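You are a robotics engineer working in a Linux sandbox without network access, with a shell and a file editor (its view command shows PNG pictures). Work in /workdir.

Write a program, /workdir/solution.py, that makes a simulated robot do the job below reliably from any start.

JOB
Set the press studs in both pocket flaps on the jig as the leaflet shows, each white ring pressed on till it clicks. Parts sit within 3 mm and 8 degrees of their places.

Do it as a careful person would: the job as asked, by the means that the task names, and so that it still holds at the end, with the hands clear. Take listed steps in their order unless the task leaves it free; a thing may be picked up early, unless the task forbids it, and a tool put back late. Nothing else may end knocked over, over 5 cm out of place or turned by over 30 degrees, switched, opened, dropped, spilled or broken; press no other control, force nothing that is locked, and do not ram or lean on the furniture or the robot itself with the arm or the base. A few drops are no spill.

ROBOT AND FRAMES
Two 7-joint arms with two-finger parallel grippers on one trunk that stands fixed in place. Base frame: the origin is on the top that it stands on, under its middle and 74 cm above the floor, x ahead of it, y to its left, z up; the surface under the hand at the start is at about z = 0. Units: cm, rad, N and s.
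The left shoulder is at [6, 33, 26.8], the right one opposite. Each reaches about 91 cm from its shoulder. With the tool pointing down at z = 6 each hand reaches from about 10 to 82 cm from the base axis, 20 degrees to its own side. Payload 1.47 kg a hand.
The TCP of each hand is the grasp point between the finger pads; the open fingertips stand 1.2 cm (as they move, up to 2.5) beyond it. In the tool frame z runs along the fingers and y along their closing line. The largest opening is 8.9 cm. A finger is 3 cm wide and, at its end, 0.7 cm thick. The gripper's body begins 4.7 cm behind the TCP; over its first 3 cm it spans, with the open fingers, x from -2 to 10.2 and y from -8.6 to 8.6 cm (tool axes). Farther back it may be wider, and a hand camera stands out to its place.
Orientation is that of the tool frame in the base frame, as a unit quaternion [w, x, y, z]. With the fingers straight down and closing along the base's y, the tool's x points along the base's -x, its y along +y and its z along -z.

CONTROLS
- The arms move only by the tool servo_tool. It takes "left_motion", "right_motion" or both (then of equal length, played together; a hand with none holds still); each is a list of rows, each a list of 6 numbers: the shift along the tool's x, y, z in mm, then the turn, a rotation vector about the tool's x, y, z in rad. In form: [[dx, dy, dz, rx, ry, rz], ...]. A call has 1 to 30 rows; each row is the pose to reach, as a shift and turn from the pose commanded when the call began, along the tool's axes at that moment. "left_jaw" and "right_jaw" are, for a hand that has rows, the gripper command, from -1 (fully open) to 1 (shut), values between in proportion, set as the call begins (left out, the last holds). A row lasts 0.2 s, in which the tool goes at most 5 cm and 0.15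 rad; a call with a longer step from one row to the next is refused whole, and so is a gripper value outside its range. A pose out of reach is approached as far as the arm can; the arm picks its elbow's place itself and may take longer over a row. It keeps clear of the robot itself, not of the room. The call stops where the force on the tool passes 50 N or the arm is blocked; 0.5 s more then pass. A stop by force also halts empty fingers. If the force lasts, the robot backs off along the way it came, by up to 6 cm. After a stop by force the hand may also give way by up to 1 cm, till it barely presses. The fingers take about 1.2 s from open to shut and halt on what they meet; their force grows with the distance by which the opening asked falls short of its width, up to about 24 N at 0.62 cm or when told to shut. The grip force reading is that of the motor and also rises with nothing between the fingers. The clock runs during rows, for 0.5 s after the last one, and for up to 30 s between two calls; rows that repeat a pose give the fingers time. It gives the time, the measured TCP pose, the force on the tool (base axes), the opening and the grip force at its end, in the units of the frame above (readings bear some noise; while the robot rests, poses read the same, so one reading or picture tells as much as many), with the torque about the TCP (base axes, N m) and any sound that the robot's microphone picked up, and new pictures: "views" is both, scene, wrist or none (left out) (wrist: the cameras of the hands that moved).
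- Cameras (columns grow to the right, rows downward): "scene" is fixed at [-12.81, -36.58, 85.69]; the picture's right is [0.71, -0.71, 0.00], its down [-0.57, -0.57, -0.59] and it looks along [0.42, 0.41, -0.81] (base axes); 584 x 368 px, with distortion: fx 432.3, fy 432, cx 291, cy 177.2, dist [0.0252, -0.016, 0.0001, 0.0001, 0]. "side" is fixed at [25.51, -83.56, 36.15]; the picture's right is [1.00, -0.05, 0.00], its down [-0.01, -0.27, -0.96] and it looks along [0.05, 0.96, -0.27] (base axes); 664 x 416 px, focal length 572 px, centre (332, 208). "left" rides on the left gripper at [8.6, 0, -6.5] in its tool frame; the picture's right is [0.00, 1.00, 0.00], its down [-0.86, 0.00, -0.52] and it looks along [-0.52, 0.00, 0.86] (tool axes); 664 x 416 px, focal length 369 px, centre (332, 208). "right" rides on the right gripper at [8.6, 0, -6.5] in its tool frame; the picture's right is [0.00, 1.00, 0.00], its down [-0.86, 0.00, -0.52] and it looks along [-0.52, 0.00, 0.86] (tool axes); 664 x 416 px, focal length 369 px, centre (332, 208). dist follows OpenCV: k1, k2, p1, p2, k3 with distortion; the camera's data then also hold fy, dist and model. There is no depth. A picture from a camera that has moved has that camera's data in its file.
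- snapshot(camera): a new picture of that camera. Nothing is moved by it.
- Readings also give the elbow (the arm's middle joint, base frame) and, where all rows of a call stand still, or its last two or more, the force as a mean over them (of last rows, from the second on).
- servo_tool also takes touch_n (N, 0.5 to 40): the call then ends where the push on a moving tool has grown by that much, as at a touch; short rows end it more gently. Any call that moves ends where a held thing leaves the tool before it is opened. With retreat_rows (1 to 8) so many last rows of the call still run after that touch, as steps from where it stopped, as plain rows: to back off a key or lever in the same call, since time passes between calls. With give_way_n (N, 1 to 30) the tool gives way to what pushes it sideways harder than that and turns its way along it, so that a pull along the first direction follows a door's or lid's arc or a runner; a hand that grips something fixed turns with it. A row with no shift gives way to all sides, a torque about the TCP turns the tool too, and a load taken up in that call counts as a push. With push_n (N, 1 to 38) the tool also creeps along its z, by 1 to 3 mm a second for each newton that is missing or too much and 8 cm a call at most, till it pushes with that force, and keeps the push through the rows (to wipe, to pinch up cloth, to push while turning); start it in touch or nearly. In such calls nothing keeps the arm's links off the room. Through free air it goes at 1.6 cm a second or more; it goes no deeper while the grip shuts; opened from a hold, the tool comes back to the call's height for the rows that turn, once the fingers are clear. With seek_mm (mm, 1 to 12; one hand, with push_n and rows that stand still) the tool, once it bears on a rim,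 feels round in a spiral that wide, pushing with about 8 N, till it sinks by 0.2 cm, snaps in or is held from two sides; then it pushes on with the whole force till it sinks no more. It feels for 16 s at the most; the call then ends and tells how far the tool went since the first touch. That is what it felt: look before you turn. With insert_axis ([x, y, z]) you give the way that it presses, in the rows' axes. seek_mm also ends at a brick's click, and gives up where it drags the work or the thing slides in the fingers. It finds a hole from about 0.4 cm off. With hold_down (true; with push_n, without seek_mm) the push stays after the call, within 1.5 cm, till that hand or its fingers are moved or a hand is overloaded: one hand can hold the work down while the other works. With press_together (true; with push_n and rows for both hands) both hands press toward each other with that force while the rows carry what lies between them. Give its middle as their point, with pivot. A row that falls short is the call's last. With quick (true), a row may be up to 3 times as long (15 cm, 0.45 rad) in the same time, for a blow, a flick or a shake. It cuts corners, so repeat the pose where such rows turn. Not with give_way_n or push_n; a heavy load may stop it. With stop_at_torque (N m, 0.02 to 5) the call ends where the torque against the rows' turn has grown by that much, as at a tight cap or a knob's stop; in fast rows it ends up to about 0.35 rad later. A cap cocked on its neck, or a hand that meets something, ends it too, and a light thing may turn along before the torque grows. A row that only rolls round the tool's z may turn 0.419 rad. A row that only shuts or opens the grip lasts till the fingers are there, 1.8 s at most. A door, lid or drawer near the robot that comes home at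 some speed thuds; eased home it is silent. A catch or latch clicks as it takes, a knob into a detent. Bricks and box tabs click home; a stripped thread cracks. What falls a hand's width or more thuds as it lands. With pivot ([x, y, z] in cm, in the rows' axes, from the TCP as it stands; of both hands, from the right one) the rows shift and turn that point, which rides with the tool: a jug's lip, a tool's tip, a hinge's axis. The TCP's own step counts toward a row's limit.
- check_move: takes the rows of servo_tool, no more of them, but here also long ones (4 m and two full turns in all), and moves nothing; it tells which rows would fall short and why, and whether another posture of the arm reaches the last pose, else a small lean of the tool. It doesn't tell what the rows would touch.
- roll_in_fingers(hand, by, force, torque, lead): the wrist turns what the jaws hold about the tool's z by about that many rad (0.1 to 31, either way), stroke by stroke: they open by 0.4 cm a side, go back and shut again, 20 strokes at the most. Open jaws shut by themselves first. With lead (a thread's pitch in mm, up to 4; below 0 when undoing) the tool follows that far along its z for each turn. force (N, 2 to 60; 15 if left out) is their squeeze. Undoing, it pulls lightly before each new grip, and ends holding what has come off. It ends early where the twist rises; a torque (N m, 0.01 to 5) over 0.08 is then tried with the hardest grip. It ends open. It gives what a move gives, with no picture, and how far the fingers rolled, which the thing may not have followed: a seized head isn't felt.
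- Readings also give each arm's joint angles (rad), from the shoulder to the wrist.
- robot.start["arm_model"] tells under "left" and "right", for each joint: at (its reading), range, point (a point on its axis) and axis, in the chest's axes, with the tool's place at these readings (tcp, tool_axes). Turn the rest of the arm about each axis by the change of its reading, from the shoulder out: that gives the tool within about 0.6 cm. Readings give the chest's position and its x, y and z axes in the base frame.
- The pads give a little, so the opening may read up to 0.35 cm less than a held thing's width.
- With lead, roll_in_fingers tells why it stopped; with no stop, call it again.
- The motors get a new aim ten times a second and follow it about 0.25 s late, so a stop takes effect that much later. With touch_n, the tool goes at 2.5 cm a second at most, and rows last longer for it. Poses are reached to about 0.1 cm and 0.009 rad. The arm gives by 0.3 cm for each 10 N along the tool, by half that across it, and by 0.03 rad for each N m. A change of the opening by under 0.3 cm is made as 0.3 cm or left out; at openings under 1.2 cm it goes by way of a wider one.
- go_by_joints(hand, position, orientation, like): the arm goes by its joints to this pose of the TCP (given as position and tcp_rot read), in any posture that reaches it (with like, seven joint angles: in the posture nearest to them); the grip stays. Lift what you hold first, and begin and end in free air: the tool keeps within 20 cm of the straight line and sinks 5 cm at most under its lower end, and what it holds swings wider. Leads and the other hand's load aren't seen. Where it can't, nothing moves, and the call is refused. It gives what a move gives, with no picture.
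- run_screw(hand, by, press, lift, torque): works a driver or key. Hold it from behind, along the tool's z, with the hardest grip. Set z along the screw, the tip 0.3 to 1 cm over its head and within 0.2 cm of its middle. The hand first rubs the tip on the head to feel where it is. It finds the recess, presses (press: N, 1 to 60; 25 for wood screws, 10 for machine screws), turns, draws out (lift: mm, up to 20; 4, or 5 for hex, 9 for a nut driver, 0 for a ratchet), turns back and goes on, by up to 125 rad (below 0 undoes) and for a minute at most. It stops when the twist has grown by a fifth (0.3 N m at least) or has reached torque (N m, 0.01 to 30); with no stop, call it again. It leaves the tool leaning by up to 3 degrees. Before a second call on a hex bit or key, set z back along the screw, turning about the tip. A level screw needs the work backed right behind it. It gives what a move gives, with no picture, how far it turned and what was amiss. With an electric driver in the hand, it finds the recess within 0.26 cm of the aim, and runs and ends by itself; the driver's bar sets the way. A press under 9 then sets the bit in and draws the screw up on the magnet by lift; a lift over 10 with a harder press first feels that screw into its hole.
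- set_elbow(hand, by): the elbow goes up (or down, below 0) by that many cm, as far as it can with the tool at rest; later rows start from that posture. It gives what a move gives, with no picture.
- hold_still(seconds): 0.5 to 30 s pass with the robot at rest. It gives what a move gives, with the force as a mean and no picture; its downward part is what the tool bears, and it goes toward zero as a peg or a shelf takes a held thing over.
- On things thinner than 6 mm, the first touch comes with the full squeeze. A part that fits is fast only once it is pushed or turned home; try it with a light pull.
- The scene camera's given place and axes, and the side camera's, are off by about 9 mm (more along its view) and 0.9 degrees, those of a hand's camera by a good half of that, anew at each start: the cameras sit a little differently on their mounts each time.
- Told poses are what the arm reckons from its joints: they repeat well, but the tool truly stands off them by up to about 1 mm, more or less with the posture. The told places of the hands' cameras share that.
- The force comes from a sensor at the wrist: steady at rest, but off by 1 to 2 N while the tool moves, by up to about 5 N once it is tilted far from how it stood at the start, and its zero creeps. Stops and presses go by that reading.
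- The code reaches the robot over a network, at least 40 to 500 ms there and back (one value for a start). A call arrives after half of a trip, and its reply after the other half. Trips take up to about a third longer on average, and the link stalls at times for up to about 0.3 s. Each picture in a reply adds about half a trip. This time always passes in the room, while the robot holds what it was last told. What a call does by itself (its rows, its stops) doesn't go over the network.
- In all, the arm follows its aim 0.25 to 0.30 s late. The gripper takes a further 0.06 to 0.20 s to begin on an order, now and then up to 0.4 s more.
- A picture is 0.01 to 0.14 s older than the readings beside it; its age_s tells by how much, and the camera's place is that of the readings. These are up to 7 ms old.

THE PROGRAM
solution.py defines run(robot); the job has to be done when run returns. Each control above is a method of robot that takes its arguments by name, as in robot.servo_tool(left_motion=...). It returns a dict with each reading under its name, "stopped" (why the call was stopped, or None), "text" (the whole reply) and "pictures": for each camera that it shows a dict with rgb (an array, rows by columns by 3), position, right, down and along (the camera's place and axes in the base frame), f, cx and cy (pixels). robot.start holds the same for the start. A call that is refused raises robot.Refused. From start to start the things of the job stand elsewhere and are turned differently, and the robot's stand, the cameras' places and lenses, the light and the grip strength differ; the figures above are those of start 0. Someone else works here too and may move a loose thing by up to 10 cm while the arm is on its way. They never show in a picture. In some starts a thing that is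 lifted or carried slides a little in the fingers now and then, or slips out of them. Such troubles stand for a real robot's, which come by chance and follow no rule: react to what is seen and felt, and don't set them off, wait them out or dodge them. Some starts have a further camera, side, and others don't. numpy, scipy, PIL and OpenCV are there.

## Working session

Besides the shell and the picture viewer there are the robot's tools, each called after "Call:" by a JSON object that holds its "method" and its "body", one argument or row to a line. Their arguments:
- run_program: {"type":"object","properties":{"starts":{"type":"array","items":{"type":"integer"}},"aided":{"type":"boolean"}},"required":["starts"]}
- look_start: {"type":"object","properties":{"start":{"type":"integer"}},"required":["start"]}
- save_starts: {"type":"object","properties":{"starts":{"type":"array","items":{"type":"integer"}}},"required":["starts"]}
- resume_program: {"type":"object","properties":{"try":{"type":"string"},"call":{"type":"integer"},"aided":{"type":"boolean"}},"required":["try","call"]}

Start 0 reads:
clock: 0.0
left_position: [41.42, 20.66, 30.47]
left_tcp_rot: [0.0, 0.0, 1.0, 0.0]
left_contact_force: [0.0, 0.0, 0.0]
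left_torque: [0.0, 0.0, 0.0]
left_opening: 8.89
left_grasp_force: 0.1
left_joint angles: [0.665, -0.368, -0.278, 2.173, -0.101, 1.326, -2.712]
left_elbow: [2.29, 37.71, 56.0]
right_position: [43.15, -16.68, 29.92]
right_tcp_rot: [0.0, 0.0, 1.0, -0.001]
right_contact_force: [0.0, 0.0, 0.0]
right_torque: [0.0, 0.0, 0.0]
right_opening: 8.89
right_grasp_force: 0.1
right_joint angles: [1.442, -0.412, -0.864, 2.082, -0.319, 1.347, -2.449]
right_elbow: [8.79, -42.09, 54.99]
chest position: [0.01, -0.01, 26.8]
chest axes: [[1.0, -0.0002, 0.0], [0.0002, 1.0, 0.0], [0.0, 0.0, 1.0]]
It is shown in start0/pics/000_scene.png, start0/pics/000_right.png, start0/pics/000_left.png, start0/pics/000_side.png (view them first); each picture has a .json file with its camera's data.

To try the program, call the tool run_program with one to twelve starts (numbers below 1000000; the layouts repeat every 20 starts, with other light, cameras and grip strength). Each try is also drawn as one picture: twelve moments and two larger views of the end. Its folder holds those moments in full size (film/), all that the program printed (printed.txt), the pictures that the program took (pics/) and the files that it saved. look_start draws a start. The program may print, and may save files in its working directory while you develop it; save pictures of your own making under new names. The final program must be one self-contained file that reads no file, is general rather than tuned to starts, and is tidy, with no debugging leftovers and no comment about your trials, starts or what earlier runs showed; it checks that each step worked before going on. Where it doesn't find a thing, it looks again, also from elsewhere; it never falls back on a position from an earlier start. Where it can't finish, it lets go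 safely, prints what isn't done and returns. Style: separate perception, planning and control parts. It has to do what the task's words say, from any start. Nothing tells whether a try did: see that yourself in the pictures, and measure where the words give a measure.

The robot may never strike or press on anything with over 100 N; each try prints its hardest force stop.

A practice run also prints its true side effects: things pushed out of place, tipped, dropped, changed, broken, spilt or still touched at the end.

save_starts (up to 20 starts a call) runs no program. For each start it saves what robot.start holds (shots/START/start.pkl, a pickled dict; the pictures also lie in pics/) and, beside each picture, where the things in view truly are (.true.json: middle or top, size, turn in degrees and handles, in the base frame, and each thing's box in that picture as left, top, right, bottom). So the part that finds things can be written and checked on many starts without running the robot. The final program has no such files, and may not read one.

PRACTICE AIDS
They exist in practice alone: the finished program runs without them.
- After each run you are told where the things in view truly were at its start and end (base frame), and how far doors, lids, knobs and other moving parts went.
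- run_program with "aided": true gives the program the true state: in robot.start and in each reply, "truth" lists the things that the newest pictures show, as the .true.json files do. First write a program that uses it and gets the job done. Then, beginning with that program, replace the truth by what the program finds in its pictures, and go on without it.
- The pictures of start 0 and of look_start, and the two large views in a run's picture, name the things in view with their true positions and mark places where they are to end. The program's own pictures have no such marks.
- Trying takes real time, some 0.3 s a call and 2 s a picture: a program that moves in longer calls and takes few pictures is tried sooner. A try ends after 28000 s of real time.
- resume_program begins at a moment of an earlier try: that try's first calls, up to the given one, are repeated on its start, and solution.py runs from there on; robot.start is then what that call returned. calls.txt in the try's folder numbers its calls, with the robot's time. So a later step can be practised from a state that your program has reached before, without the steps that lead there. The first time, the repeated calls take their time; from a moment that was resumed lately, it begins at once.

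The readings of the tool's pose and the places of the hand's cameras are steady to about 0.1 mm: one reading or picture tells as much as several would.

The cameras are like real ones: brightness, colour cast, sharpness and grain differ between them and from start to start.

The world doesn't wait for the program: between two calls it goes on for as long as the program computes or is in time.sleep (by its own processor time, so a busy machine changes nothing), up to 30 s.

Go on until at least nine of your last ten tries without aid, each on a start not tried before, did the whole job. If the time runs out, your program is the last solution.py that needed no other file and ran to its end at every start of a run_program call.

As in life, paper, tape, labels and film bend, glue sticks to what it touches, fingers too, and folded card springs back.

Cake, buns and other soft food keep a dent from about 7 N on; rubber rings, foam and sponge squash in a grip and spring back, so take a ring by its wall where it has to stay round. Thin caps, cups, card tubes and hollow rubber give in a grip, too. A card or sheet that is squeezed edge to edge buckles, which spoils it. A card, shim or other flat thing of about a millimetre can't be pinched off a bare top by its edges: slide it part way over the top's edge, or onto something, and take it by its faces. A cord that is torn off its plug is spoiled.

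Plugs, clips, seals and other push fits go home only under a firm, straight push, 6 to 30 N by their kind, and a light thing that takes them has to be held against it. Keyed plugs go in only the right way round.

```bash
cd /workdir && ls -laR . | head -50 && for f in start0/pics/*.json; do echo $f; cat $f; echo; done
```

```text
.:
total 16
drwxr-xr-x  4 agent agent 4096 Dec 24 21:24 .
drwxr-xr-x 22 root  root  4096 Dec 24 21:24 ..
drwxr-xr-x  2 agent agent 4096 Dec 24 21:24 pics
drwxr-xr-x  3 agent agent 4096 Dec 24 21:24 start0

./pics:
total 8
drwxr-xr-x 2 agent agent 4096 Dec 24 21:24 .
drwxr-xr-x 4 agent agent 4096 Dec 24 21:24 ..

./start0:
total 12
drwxr-xr-x 3 agent agent 4096 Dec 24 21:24 .
drwxr-xr-x 4 agent agent 4096 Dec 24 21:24 ..
drwxr-xr-x 2 agent agent 4096 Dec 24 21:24 pics

./start0/pics:
total 1448
drwxr-xr-x 2 agent agent   4096 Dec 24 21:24 .
drwxr-xr-x 3 agent agent   4096 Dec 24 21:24 ..
-rw-r--r-- 1 agent agent    192 Jan  1  1970 000_left.json
-rw-r--r-- 1 agent agent 343457 Jan  1  1970 000_left.png
-rw-r--r-- 1 agent agent    195 Jan  1  1970 000_right.json
-rw-r--r-- 1 agent agent 383180 Jan  1  1970 000_right.png
-rw-r--r-- 1 agent agent    272 Jan  1  1970 000_scene.json
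-rw-r--r-- 1 agent agent 338485 Jan  1  1970 000_scene.png
-rw-r--r-- 1 agent agent    196 Jan  1  1970 000_side.json
-rw-r--r-- 1 agent agent 388644 Jan  1  1970 000_side.png
start0/pics/000_left.json
{"position": [32.72, 20.68, 37.0], "right": [-0.0003, 1.0, 0.0007], "down": [0.8561, -0.0001, 0.5168], "along": [0.5168, 0.0006, -0.8561], "f": 368.7, "cx": 332.0, "cy": 208.0, "age_s": 0.032}
start0/pics/000_right.json
{"position": [34.56, -16.64, 36.37], "right": [-0.0014, 1.0, -0.0009], "down": [0.8557, 0.0016, 0.5175], "along": [0.5175, -0.0001, -0.8557], "f": 368.7, "cx": 332.0, "cy": 208.0, "age_s": 0.029}
start0/pics/000_scene.json
{"position": [-12.81, -36.58, 85.69], "right": [0.7059, -0.7083, 0.0], "down": [-0.5739, -0.572, -0.586], "along": [0.4151, 0.4137, -0.8103], "f": 432.3, "cx": 291.0, "cy": 177.2, "fy": 432.0, "dist": [0.0252, -0.016, 0.0001, 0.0001, 0], "model": "radial", "age_s": 0.086}
start0/pics/000_side.json
{"position": [25.51, -83.56, 36.15], "right": [0.9986, -0.0535, 0.0], "down": [-0.0144, -0.2693, -0.9629], "along": [0.0516, 0.9616, -0.2697], "f": 571.5, "cx": 332.0, "cy": 208.0, "age_s": 0.115}
```

View /workdir/start0/pics/000_scene.png

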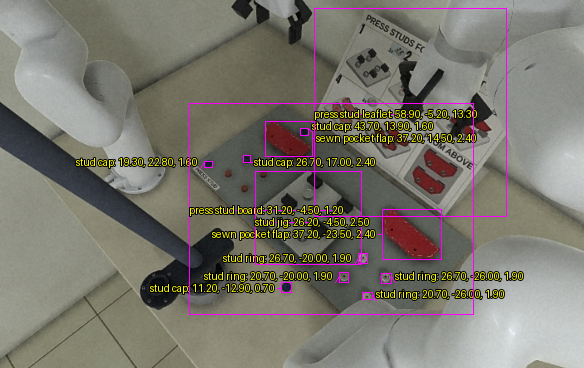

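View /workdir/start0/pics/000_right.png

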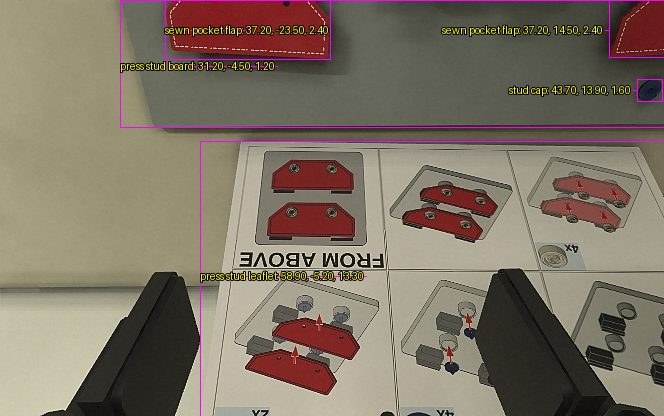

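View /workdir/start0/pics/000_left.png

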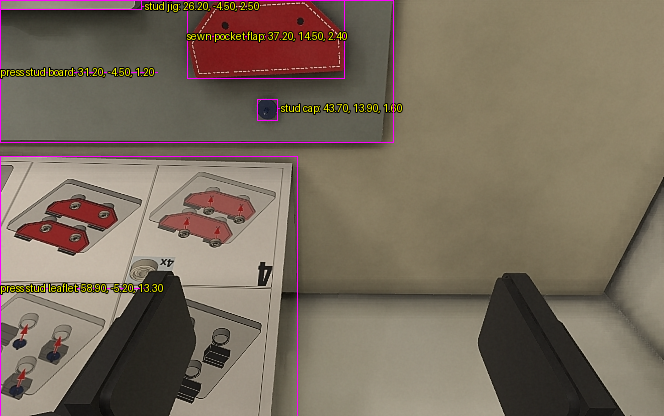

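View /workdir/start0/pics/000_side.png

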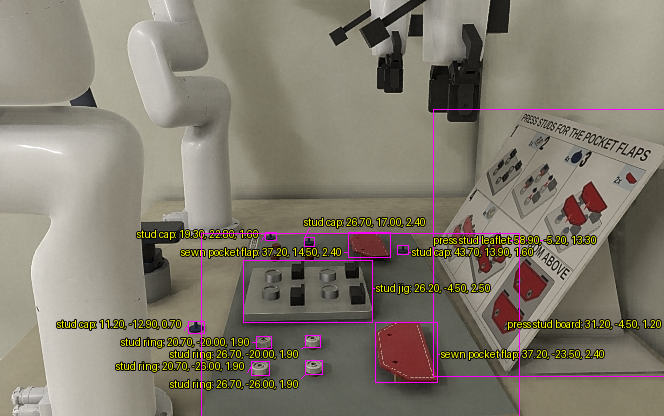

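Call:
{"method": "save_starts", "body": {
  "starts": [0,1,2,3,4,5,6,7,8,9,10,11,12,13,14,15,16,17,18,19]
}}

```text
shots/0: start.pkl, pics/000_scene.true.json, pics/000_right.true.json, pics/000_left.true.json, pics/000_side.true.json
shots/1: start.pkl, pics/000_scene.true.json, pics/000_right.true.json, pics/000_left.true.json, pics/000_side.true.json
shots/2: start.pkl, pics/000_scene.true.json, pics/000_right.true.json, pics/000_left.true.json, pics/000_side.true.json
shots/3: start.pkl, pics/000_scene.true.json, pics/000_right.true.json, pics/000_left.true.json, pics/000_side.true.json
shots/4: start.pkl, pics/000_scene.true.json, pics/000_right.true.json, pics/000_left.true.json, pics/000_side.true.json
shots/5: start.pkl, pics/000_scene.true.json, pics/000_right.true.json, pics/000_left.true.json, pics/000_side.true.json
shots/6: start.pkl, pics/000_scene.true.json, pics/000_right.true.json, pics/000_left.true.json, pics/000_side.true.json
shots/7: start.pkl, pics/000_scene.true.json, pics/000_right.true.json, pics/000_left.true.json, pics/000_side.true.json
shots/8: start.pkl, pics/000_scene.true.json, pics/000_right.true.json, pics/000_left.true.json, pics/000_side.true.json
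shots/9: start.pkl, pics/000_scene.true.json, pics/000_right.true.json, pics/000_left.true.json, pics/000_side.true.json
shots/10: start.pkl, pics/000_scene.true.json, pics/000_right.true.json, pics/000_left.true.json, pics/000_side.true.json
shots/11: start.pkl, pics/000_scene.true.json, pics/000_right.true.json, pics/000_left.true.json, pics/000_side.true.json
shots/12: start.pkl, pics/000_scene.true.json, pics/000_right.true.json, pics/000_left.true.json, pics/000_side.true.json
shots/13: start.pkl, pics/000_scene.true.json, pics/000_right.true.json, pics/000_left.true.json, pics/000_side.true.json
shots/14: start.pkl, pics/000_scene.true.json, pics/000_right.true.json, pics/000_left.true.json, pics/000_side.true.json
shots/15: start.pkl, pics/000_scene.true.json, pics/000_right.true.json, pics/000_left.true.json, pics/000_side.true.json
shots/16: start.pkl, pics/000_scene.true.json, pics/000_right.true.json, pics/000_left.true.json, pics/000_side.true.json
shots/17: start.pkl, pics/000_scene.true.json, pics/000_right.true.json, pics/000_left.true.json, pics/000_side.true.json
shots/18: start.pkl, pics/000_scene.true.json, pics/000_right.true.json, pics/000_left.true.json, pics/000_side.true.json
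shots/19: start.pkl, pics/000_scene.true.json, pics/000_right.true.json, pics/000_left.true.json, pics/000_side.true.json
```

```bash
cd /workdir && ls shots/0 shots/0/pics && cat shots/0/pics/000_scene.true.json && echo && cat shots/0/pics/000_side.true.json && python3 -c "
import pickle
d=pickle.load(open('shots/0/start.pkl','rb'))
for k,v in d.items():
    if k!='pictures': print(k, repr(v)[:3000])
print(d['pictures'].keys())
"; nproc; free -g; python3 -V; pip list 2>/dev/null
```

```text
shots/0:
pics
start.pkl

shots/0/pics:
000_left.json
000_left.png
000_left.true.json
000_right.json
000_right.png
000_right.true.json
000_scene.json
000_scene.png
000_scene.true.json
000_side.json
000_side.png
000_side.true.json
{"time_s": 0.0, "things": [{"name": "sewn pocket flap", "centre": [37.2, 14.5, 2.4], "size": [13.5, 5.9, 0.2], "yaw": -87.0, "tilt": 0, "foot_top_z": [2.3, 2.6], "box": [265, 121, 312, 156]}, {"name": "sewn pocket flap", "centre": [37.2, -23.5, 2.4], "size": [13.5, 5.9, 0.2], "yaw": -93.0, "tilt": 0, "foot_top_z": [2.3, 2.6], "box": [382, 209, 441, 259]}, {"name": "stud cap", "centre": [19.3, 22.8, 1.6], "size": [2.0, 2.0, 1.4], "yaw": 38.0, "tilt": 0, "foot_top_z": [0.9, 2.3], "box": [204, 161, 212, 167]}, {"name": "stud cap", "centre": [11.2, -12.9, 0.7], "size": [2.0, 2.0, 1.4], "yaw": 34.0, "tilt": 0, "foot_top_z": [0.0, 1.4], "box": [281, 282, 291, 292]}, {"name": "stud cap", "centre": [26.7, 17.0, 2.4], "size": [2.0, 2.0, 1.4], "yaw": -90.0, "tilt": 0, "foot_top_z": [1.7, 3.1], "box": [243, 155, 250, 162]}, {"name": "stud cap", "centre": [43.7, 13.9, 1.6], "size": [2.0, 2.0, 1.4], "yaw": 101.0, "tilt": 0, "foot_top_z": [0.9, 2.3], "box": [300, 128, 308, 135]}, {"name": "stud ring", "centre": [20.7, -20.0, 1.9], "size": [1.9, 1.9, 0.8], "yaw": -90.0, "tilt":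 0, "foot_top_z": [1.5, 2.3], "box": [339, 272, 348, 282]}, {"name": "stud ring", "centre": [20.7, -26.0, 1.9], "size": [1.9, 1.9, 0.8], "yaw": -90.0, "tilt": 0, "foot_top_z": [1.5, 2.3], "box": [362, 292, 372, 299]}, {"name": "stud ring", "centre": [26.7, -20.0, 1.9], "size": [1.9, 1.9, 0.8], "yaw": -90.0, "tilt": 0, "foot_top_z": [1.5, 2.3], "box": [358, 253, 367, 263]}, {"name": "stud ring", "centre": [26.7, -26.0, 1.9], "size": [1.9, 1.9, 0.8], "yaw": -90.0, "tilt": 0, "foot_top_z": [1.5, 2.3], "box": [381, 273, 391, 283]}, {"name": "press stud leaflet", "centre": [58.9, -5.2, 13.3], "size": [42.0, 19.3, 26.5], "yaw": -91.0, "tilt": 0, "foot_top_z": [0.0, 26.5], "box": [314, 8, 506, 216]}, {"name": "press stud board", "centre": [31.2, -4.5, 1.2], "size": [60.0, 32.0, 2.3], "yaw": -90.0, "tilt": 0, "foot_top_z": [0.0, 2.3], "box": [189, 103, 473, 314]}, {"name": "stud jig", "centre": [26.2, -4.5, 2.5], "size": [17.0, 17.6, 3.2], "yaw": -90.0, "tilt": 0, "foot_top_z": [0.9, 4.2], "box": [255, 171, 361, 264]}]}
{"time_s": 0.0, "things": [{"name": "sewn pocket flap", "centre": [37.2, 14.5, 2.4], "size": [13.5, 5.9, 0.2], "yaw": -87.0, "tilt": 0, "foot_top_z": [2.3, 2.6], "box": [348, 232, 390, 257]}, {"name": "sewn pocket flap", "centre": [37.2, -23.5, 2.4], "size": [13.5, 5.9, 0.2], "yaw": -93.0, "tilt": 0, "foot_top_z": [2.3, 2.6], "box": [375, 322, 437, 382]}, {"name": "stud cap", "centre": [19.3, 22.8, 1.6], "size": [2.0, 2.0, 1.4], "yaw": 38.0, "tilt": 0, "foot_top_z": [0.9, 2.3], "box": [265, 232, 276, 240]}, {"name": "stud cap", "centre": [11.2, -12.9, 0.7], "size": [2.0, 2.0, 1.4], "yaw": 34.0, "tilt": 0, "foot_top_z": [0.0, 1.4], "box": [188, 321, 204, 333]}, {"name": "stud cap", "centre": [26.7, 17.0, 2.4], "size": [2.0, 2.0, 1.4], "yaw": -90.0, "tilt": 0, "foot_top_z":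 [1.7, 3.1], "box": [304, 237, 314, 246]}, {"name": "stud cap", "centre": [43.7, 13.9, 1.6], "size": [2.0, 2.0, 1.4], "yaw": 101.0, "tilt": 0, "foot_top_z": [0.9, 2.3], "box": [397, 245, 408, 254]}, {"name": "stud ring", "centre": [20.7, -20.0, 1.9], "size": [1.9, 1.9, 0.8], "yaw": -90.0, "tilt": 0, "foot_top_z": [1.5, 2.3], "box": [256, 336, 271, 348]}, {"name": "stud ring", "centre": [20.7, -26.0, 1.9], "size": [1.9, 1.9, 0.8], "yaw": -90.0, "tilt": 0, "foot_top_z": [1.5, 2.3], "box": [251, 361, 269, 375]}, {"name": "stud ring", "centre": [26.7, -20.0, 1.9], "size": [1.9, 1.9, 0.8], "yaw": -90.0, "tilt": 0, "foot_top_z": [1.5, 2.3], "box": [305, 335, 320, 347]}, {"name": "stud ring", "centre": [26.7, -26.0, 1.9], "size": [1.9, 1.9, 0.8], "yaw": -90.0, "tilt": 0, "foot_top_z": [1.5, 2.3], "box": [305, 360, 322, 374]}, {"name": "press stud leaflet", "centre": [58.9, -5.2, 13.3], "size": [42.0, 19.3, 26.5], "yaw": -91.0, "tilt": 0, "foot_top_z": [0.0, 26.5], "box": [433, 109, 664, 376]}, {"name": "press stud board", "centre": [31.2, -4.5, 1.2], "size": [60.0, 32.0, 2.3], "yaw": -90.0, "tilt": 0, "foot_top_z": [0.0, 2.3], "box": [201, 233, 519, 416]}, {"name": "stud jig", "centre": [26.2, -4.5, 2.5], "size": [17.0, 17.6, 3.2], "yaw": -90.0, "tilt": 0, "foot_top_z": [0.9, 4.2], "box": [243, 260, 372, 322]}]}stopped None
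text 'clock: 0.0\nleft_position: [41.42, 20.66, 30.47]\nleft_tcp_rot: [0.0, 0.0, 1.0, 0.0]\nleft_contact_force: [0.0, 0.0, 0.0]\nleft_torque: [0.0, 0.0, 0.0]\nleft_opening: 8.89\nleft_grasp_force: 0.1\nleft_joint angles: [0.665, -0.368, -0.278, 2.173, -0.101, 1.326, -2.712]\nleft_elbow: [2.29, 37.71, 56.0]\nright_position: [43.15, -16.68, 29.92]\nright_tcp_rot: [0.0, 0.0, 1.0, -0.001]\nright_contact_force: [0.0, 0.0, 0.0]\nright_torque: [0.0, 0.0, 0.0]\nright_opening: 8.89\nright_grasp_force: 0.1\nright_joint angles: [1.442, -0.412, -0.864, 2.082, -0.319, 1.347, -2.449]\nright_elbow: [8.79, -42.09, 54.99]\nchest position: [0.01, -0.01, 26.8]\nchest axes: [[1.0, -0.0002, 0.0], [0.0002, 1.0, 0.0], [0.0, 0.0, 1.0]]'
clock 0.0
left_position [41.42, 20.66, 30.47]
left_tcp_rot [0.0, 0.0, 1.0, 0.0]
left_contact_force [0.0, 0.0, 0.0]
left_torque [0.0, 0.0, 0.0]
left_opening 8.89
left_grasp_force 0.1
left_joint angles [0.665, -0.368, -0.278, 2.173, -0.101, 1.326, -2.712]
left_elbow [2.29, 37.71, 56.0]
right_position [43.15, -16.68, 29.92]
right_tcp_rot [0.0, 0.0, 1.0, -0.001]
right_contact_force [0.0, 0.0, 0.0]
right_torque [0.0, 0.0, 0.0]
right_opening 8.89
right_grasp_force 0.1
right_joint angles [1.442, -0.412, -0.864, 2.082, -0.319, 1.347, -2.449]
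right_elbow [8.79, -42.09, 54.99]
chest position [0.01, -0.01, 26.8]
chest axes [[1.0, -0.0002, 0.0], [0.0002, 1.0, 0.0], [0.0, 0.0, 1.0]]
arm_model {'left': {'at': [0.66427, -0.36879, -0.27698, 2.17206, -0.1014, 1.32715, -2.71224], 'range': [[-3.05433, 3.05433], [-2.02458, 2.05949], [-3.05433, 3.05433], [-0.05236, 3.15905], [-3.05433, 3.05433], [-1.65806, 3.10669], [-3.05433, 3.05433]], 'point': [[6.0, 33.0, 0.0], [6.0, 33.0, 0.0], [-2.32, 39.51, 27.33], [2.28, 37.74, 29.15], [34.51, 23.83, 28.36], [34.51, 23.83, 28.36], [41.42, 20.66, 18.65]], 'axis': [[0.0, 0.0, -1.0], [0.6164, 0.7874, 0.0], [0.2838, -0.2222, -0.9328], [0.3922, 0.9146, -0.0985], [-0.8821, 0.4043, 0.2418], [0.4166, 0.9091, -0.0003], [0.0006, 0.0, 1.0]], 'slides': [False, False, False, False, False, False, False], 'tcp': [41.41, 20.66, 3.67], 'tool_axes': [[-1.0, 0.0002, 0.0006], [0.0002, 1.0, 0.0], [-0.0006, 0.0, -1.0]]}, 'right': {'at': [1.44129, -0.41242, -0.86324, 2.08235, -0.31887, 1.34809, -2.44782], 'range': [[-3.05433, 3.05433], [-2.02458, 2.05949], [-3.05433, 3.05433], [-0.05236, 3.15905], [-3.05433, 3.05433], [-1.65806, 3.10669], [-3.05433, 3.05433]], 'point': [[6.0, -33.0, 0.0], [6.0, -33.0, 0.0], [4.48, -44.65, 26.85], [8.84, -42.06, 28.21], [37.31, -21.51, 27.82], [37.31, -21.51, 27.82], [43.16, -16.66, 18.11]], 'axis': [[0.0, 0.0, 1.0], [-0.9916, 0.1292, 0.0], [-0.0518, -0.3975, 0.9162], [-0.5547, 0.7743, 0.3046], [0.7495, 0.6239, -0.2212], [-0.64, 0.7684, -0.0012], [0.0004, -0.0012, -1.0]], 'slides': [False, False, False, False, False, False, False], 'tcp': [43.17, -16.68, 3.14], 'tool_axes': [[-1.0, -0.0008, -0.0004], [-0.0008, 1.0, -0.0012], [0.0004, -0.0012, -1.0]]}}
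dict_keys(['scene', 'right', 'left', 'side'])
2
               total        used        free      shared  buff/cache   available
Mem:               3           0           3           0           0           3
Swap:              0           0           0
Python 3.13.15
```

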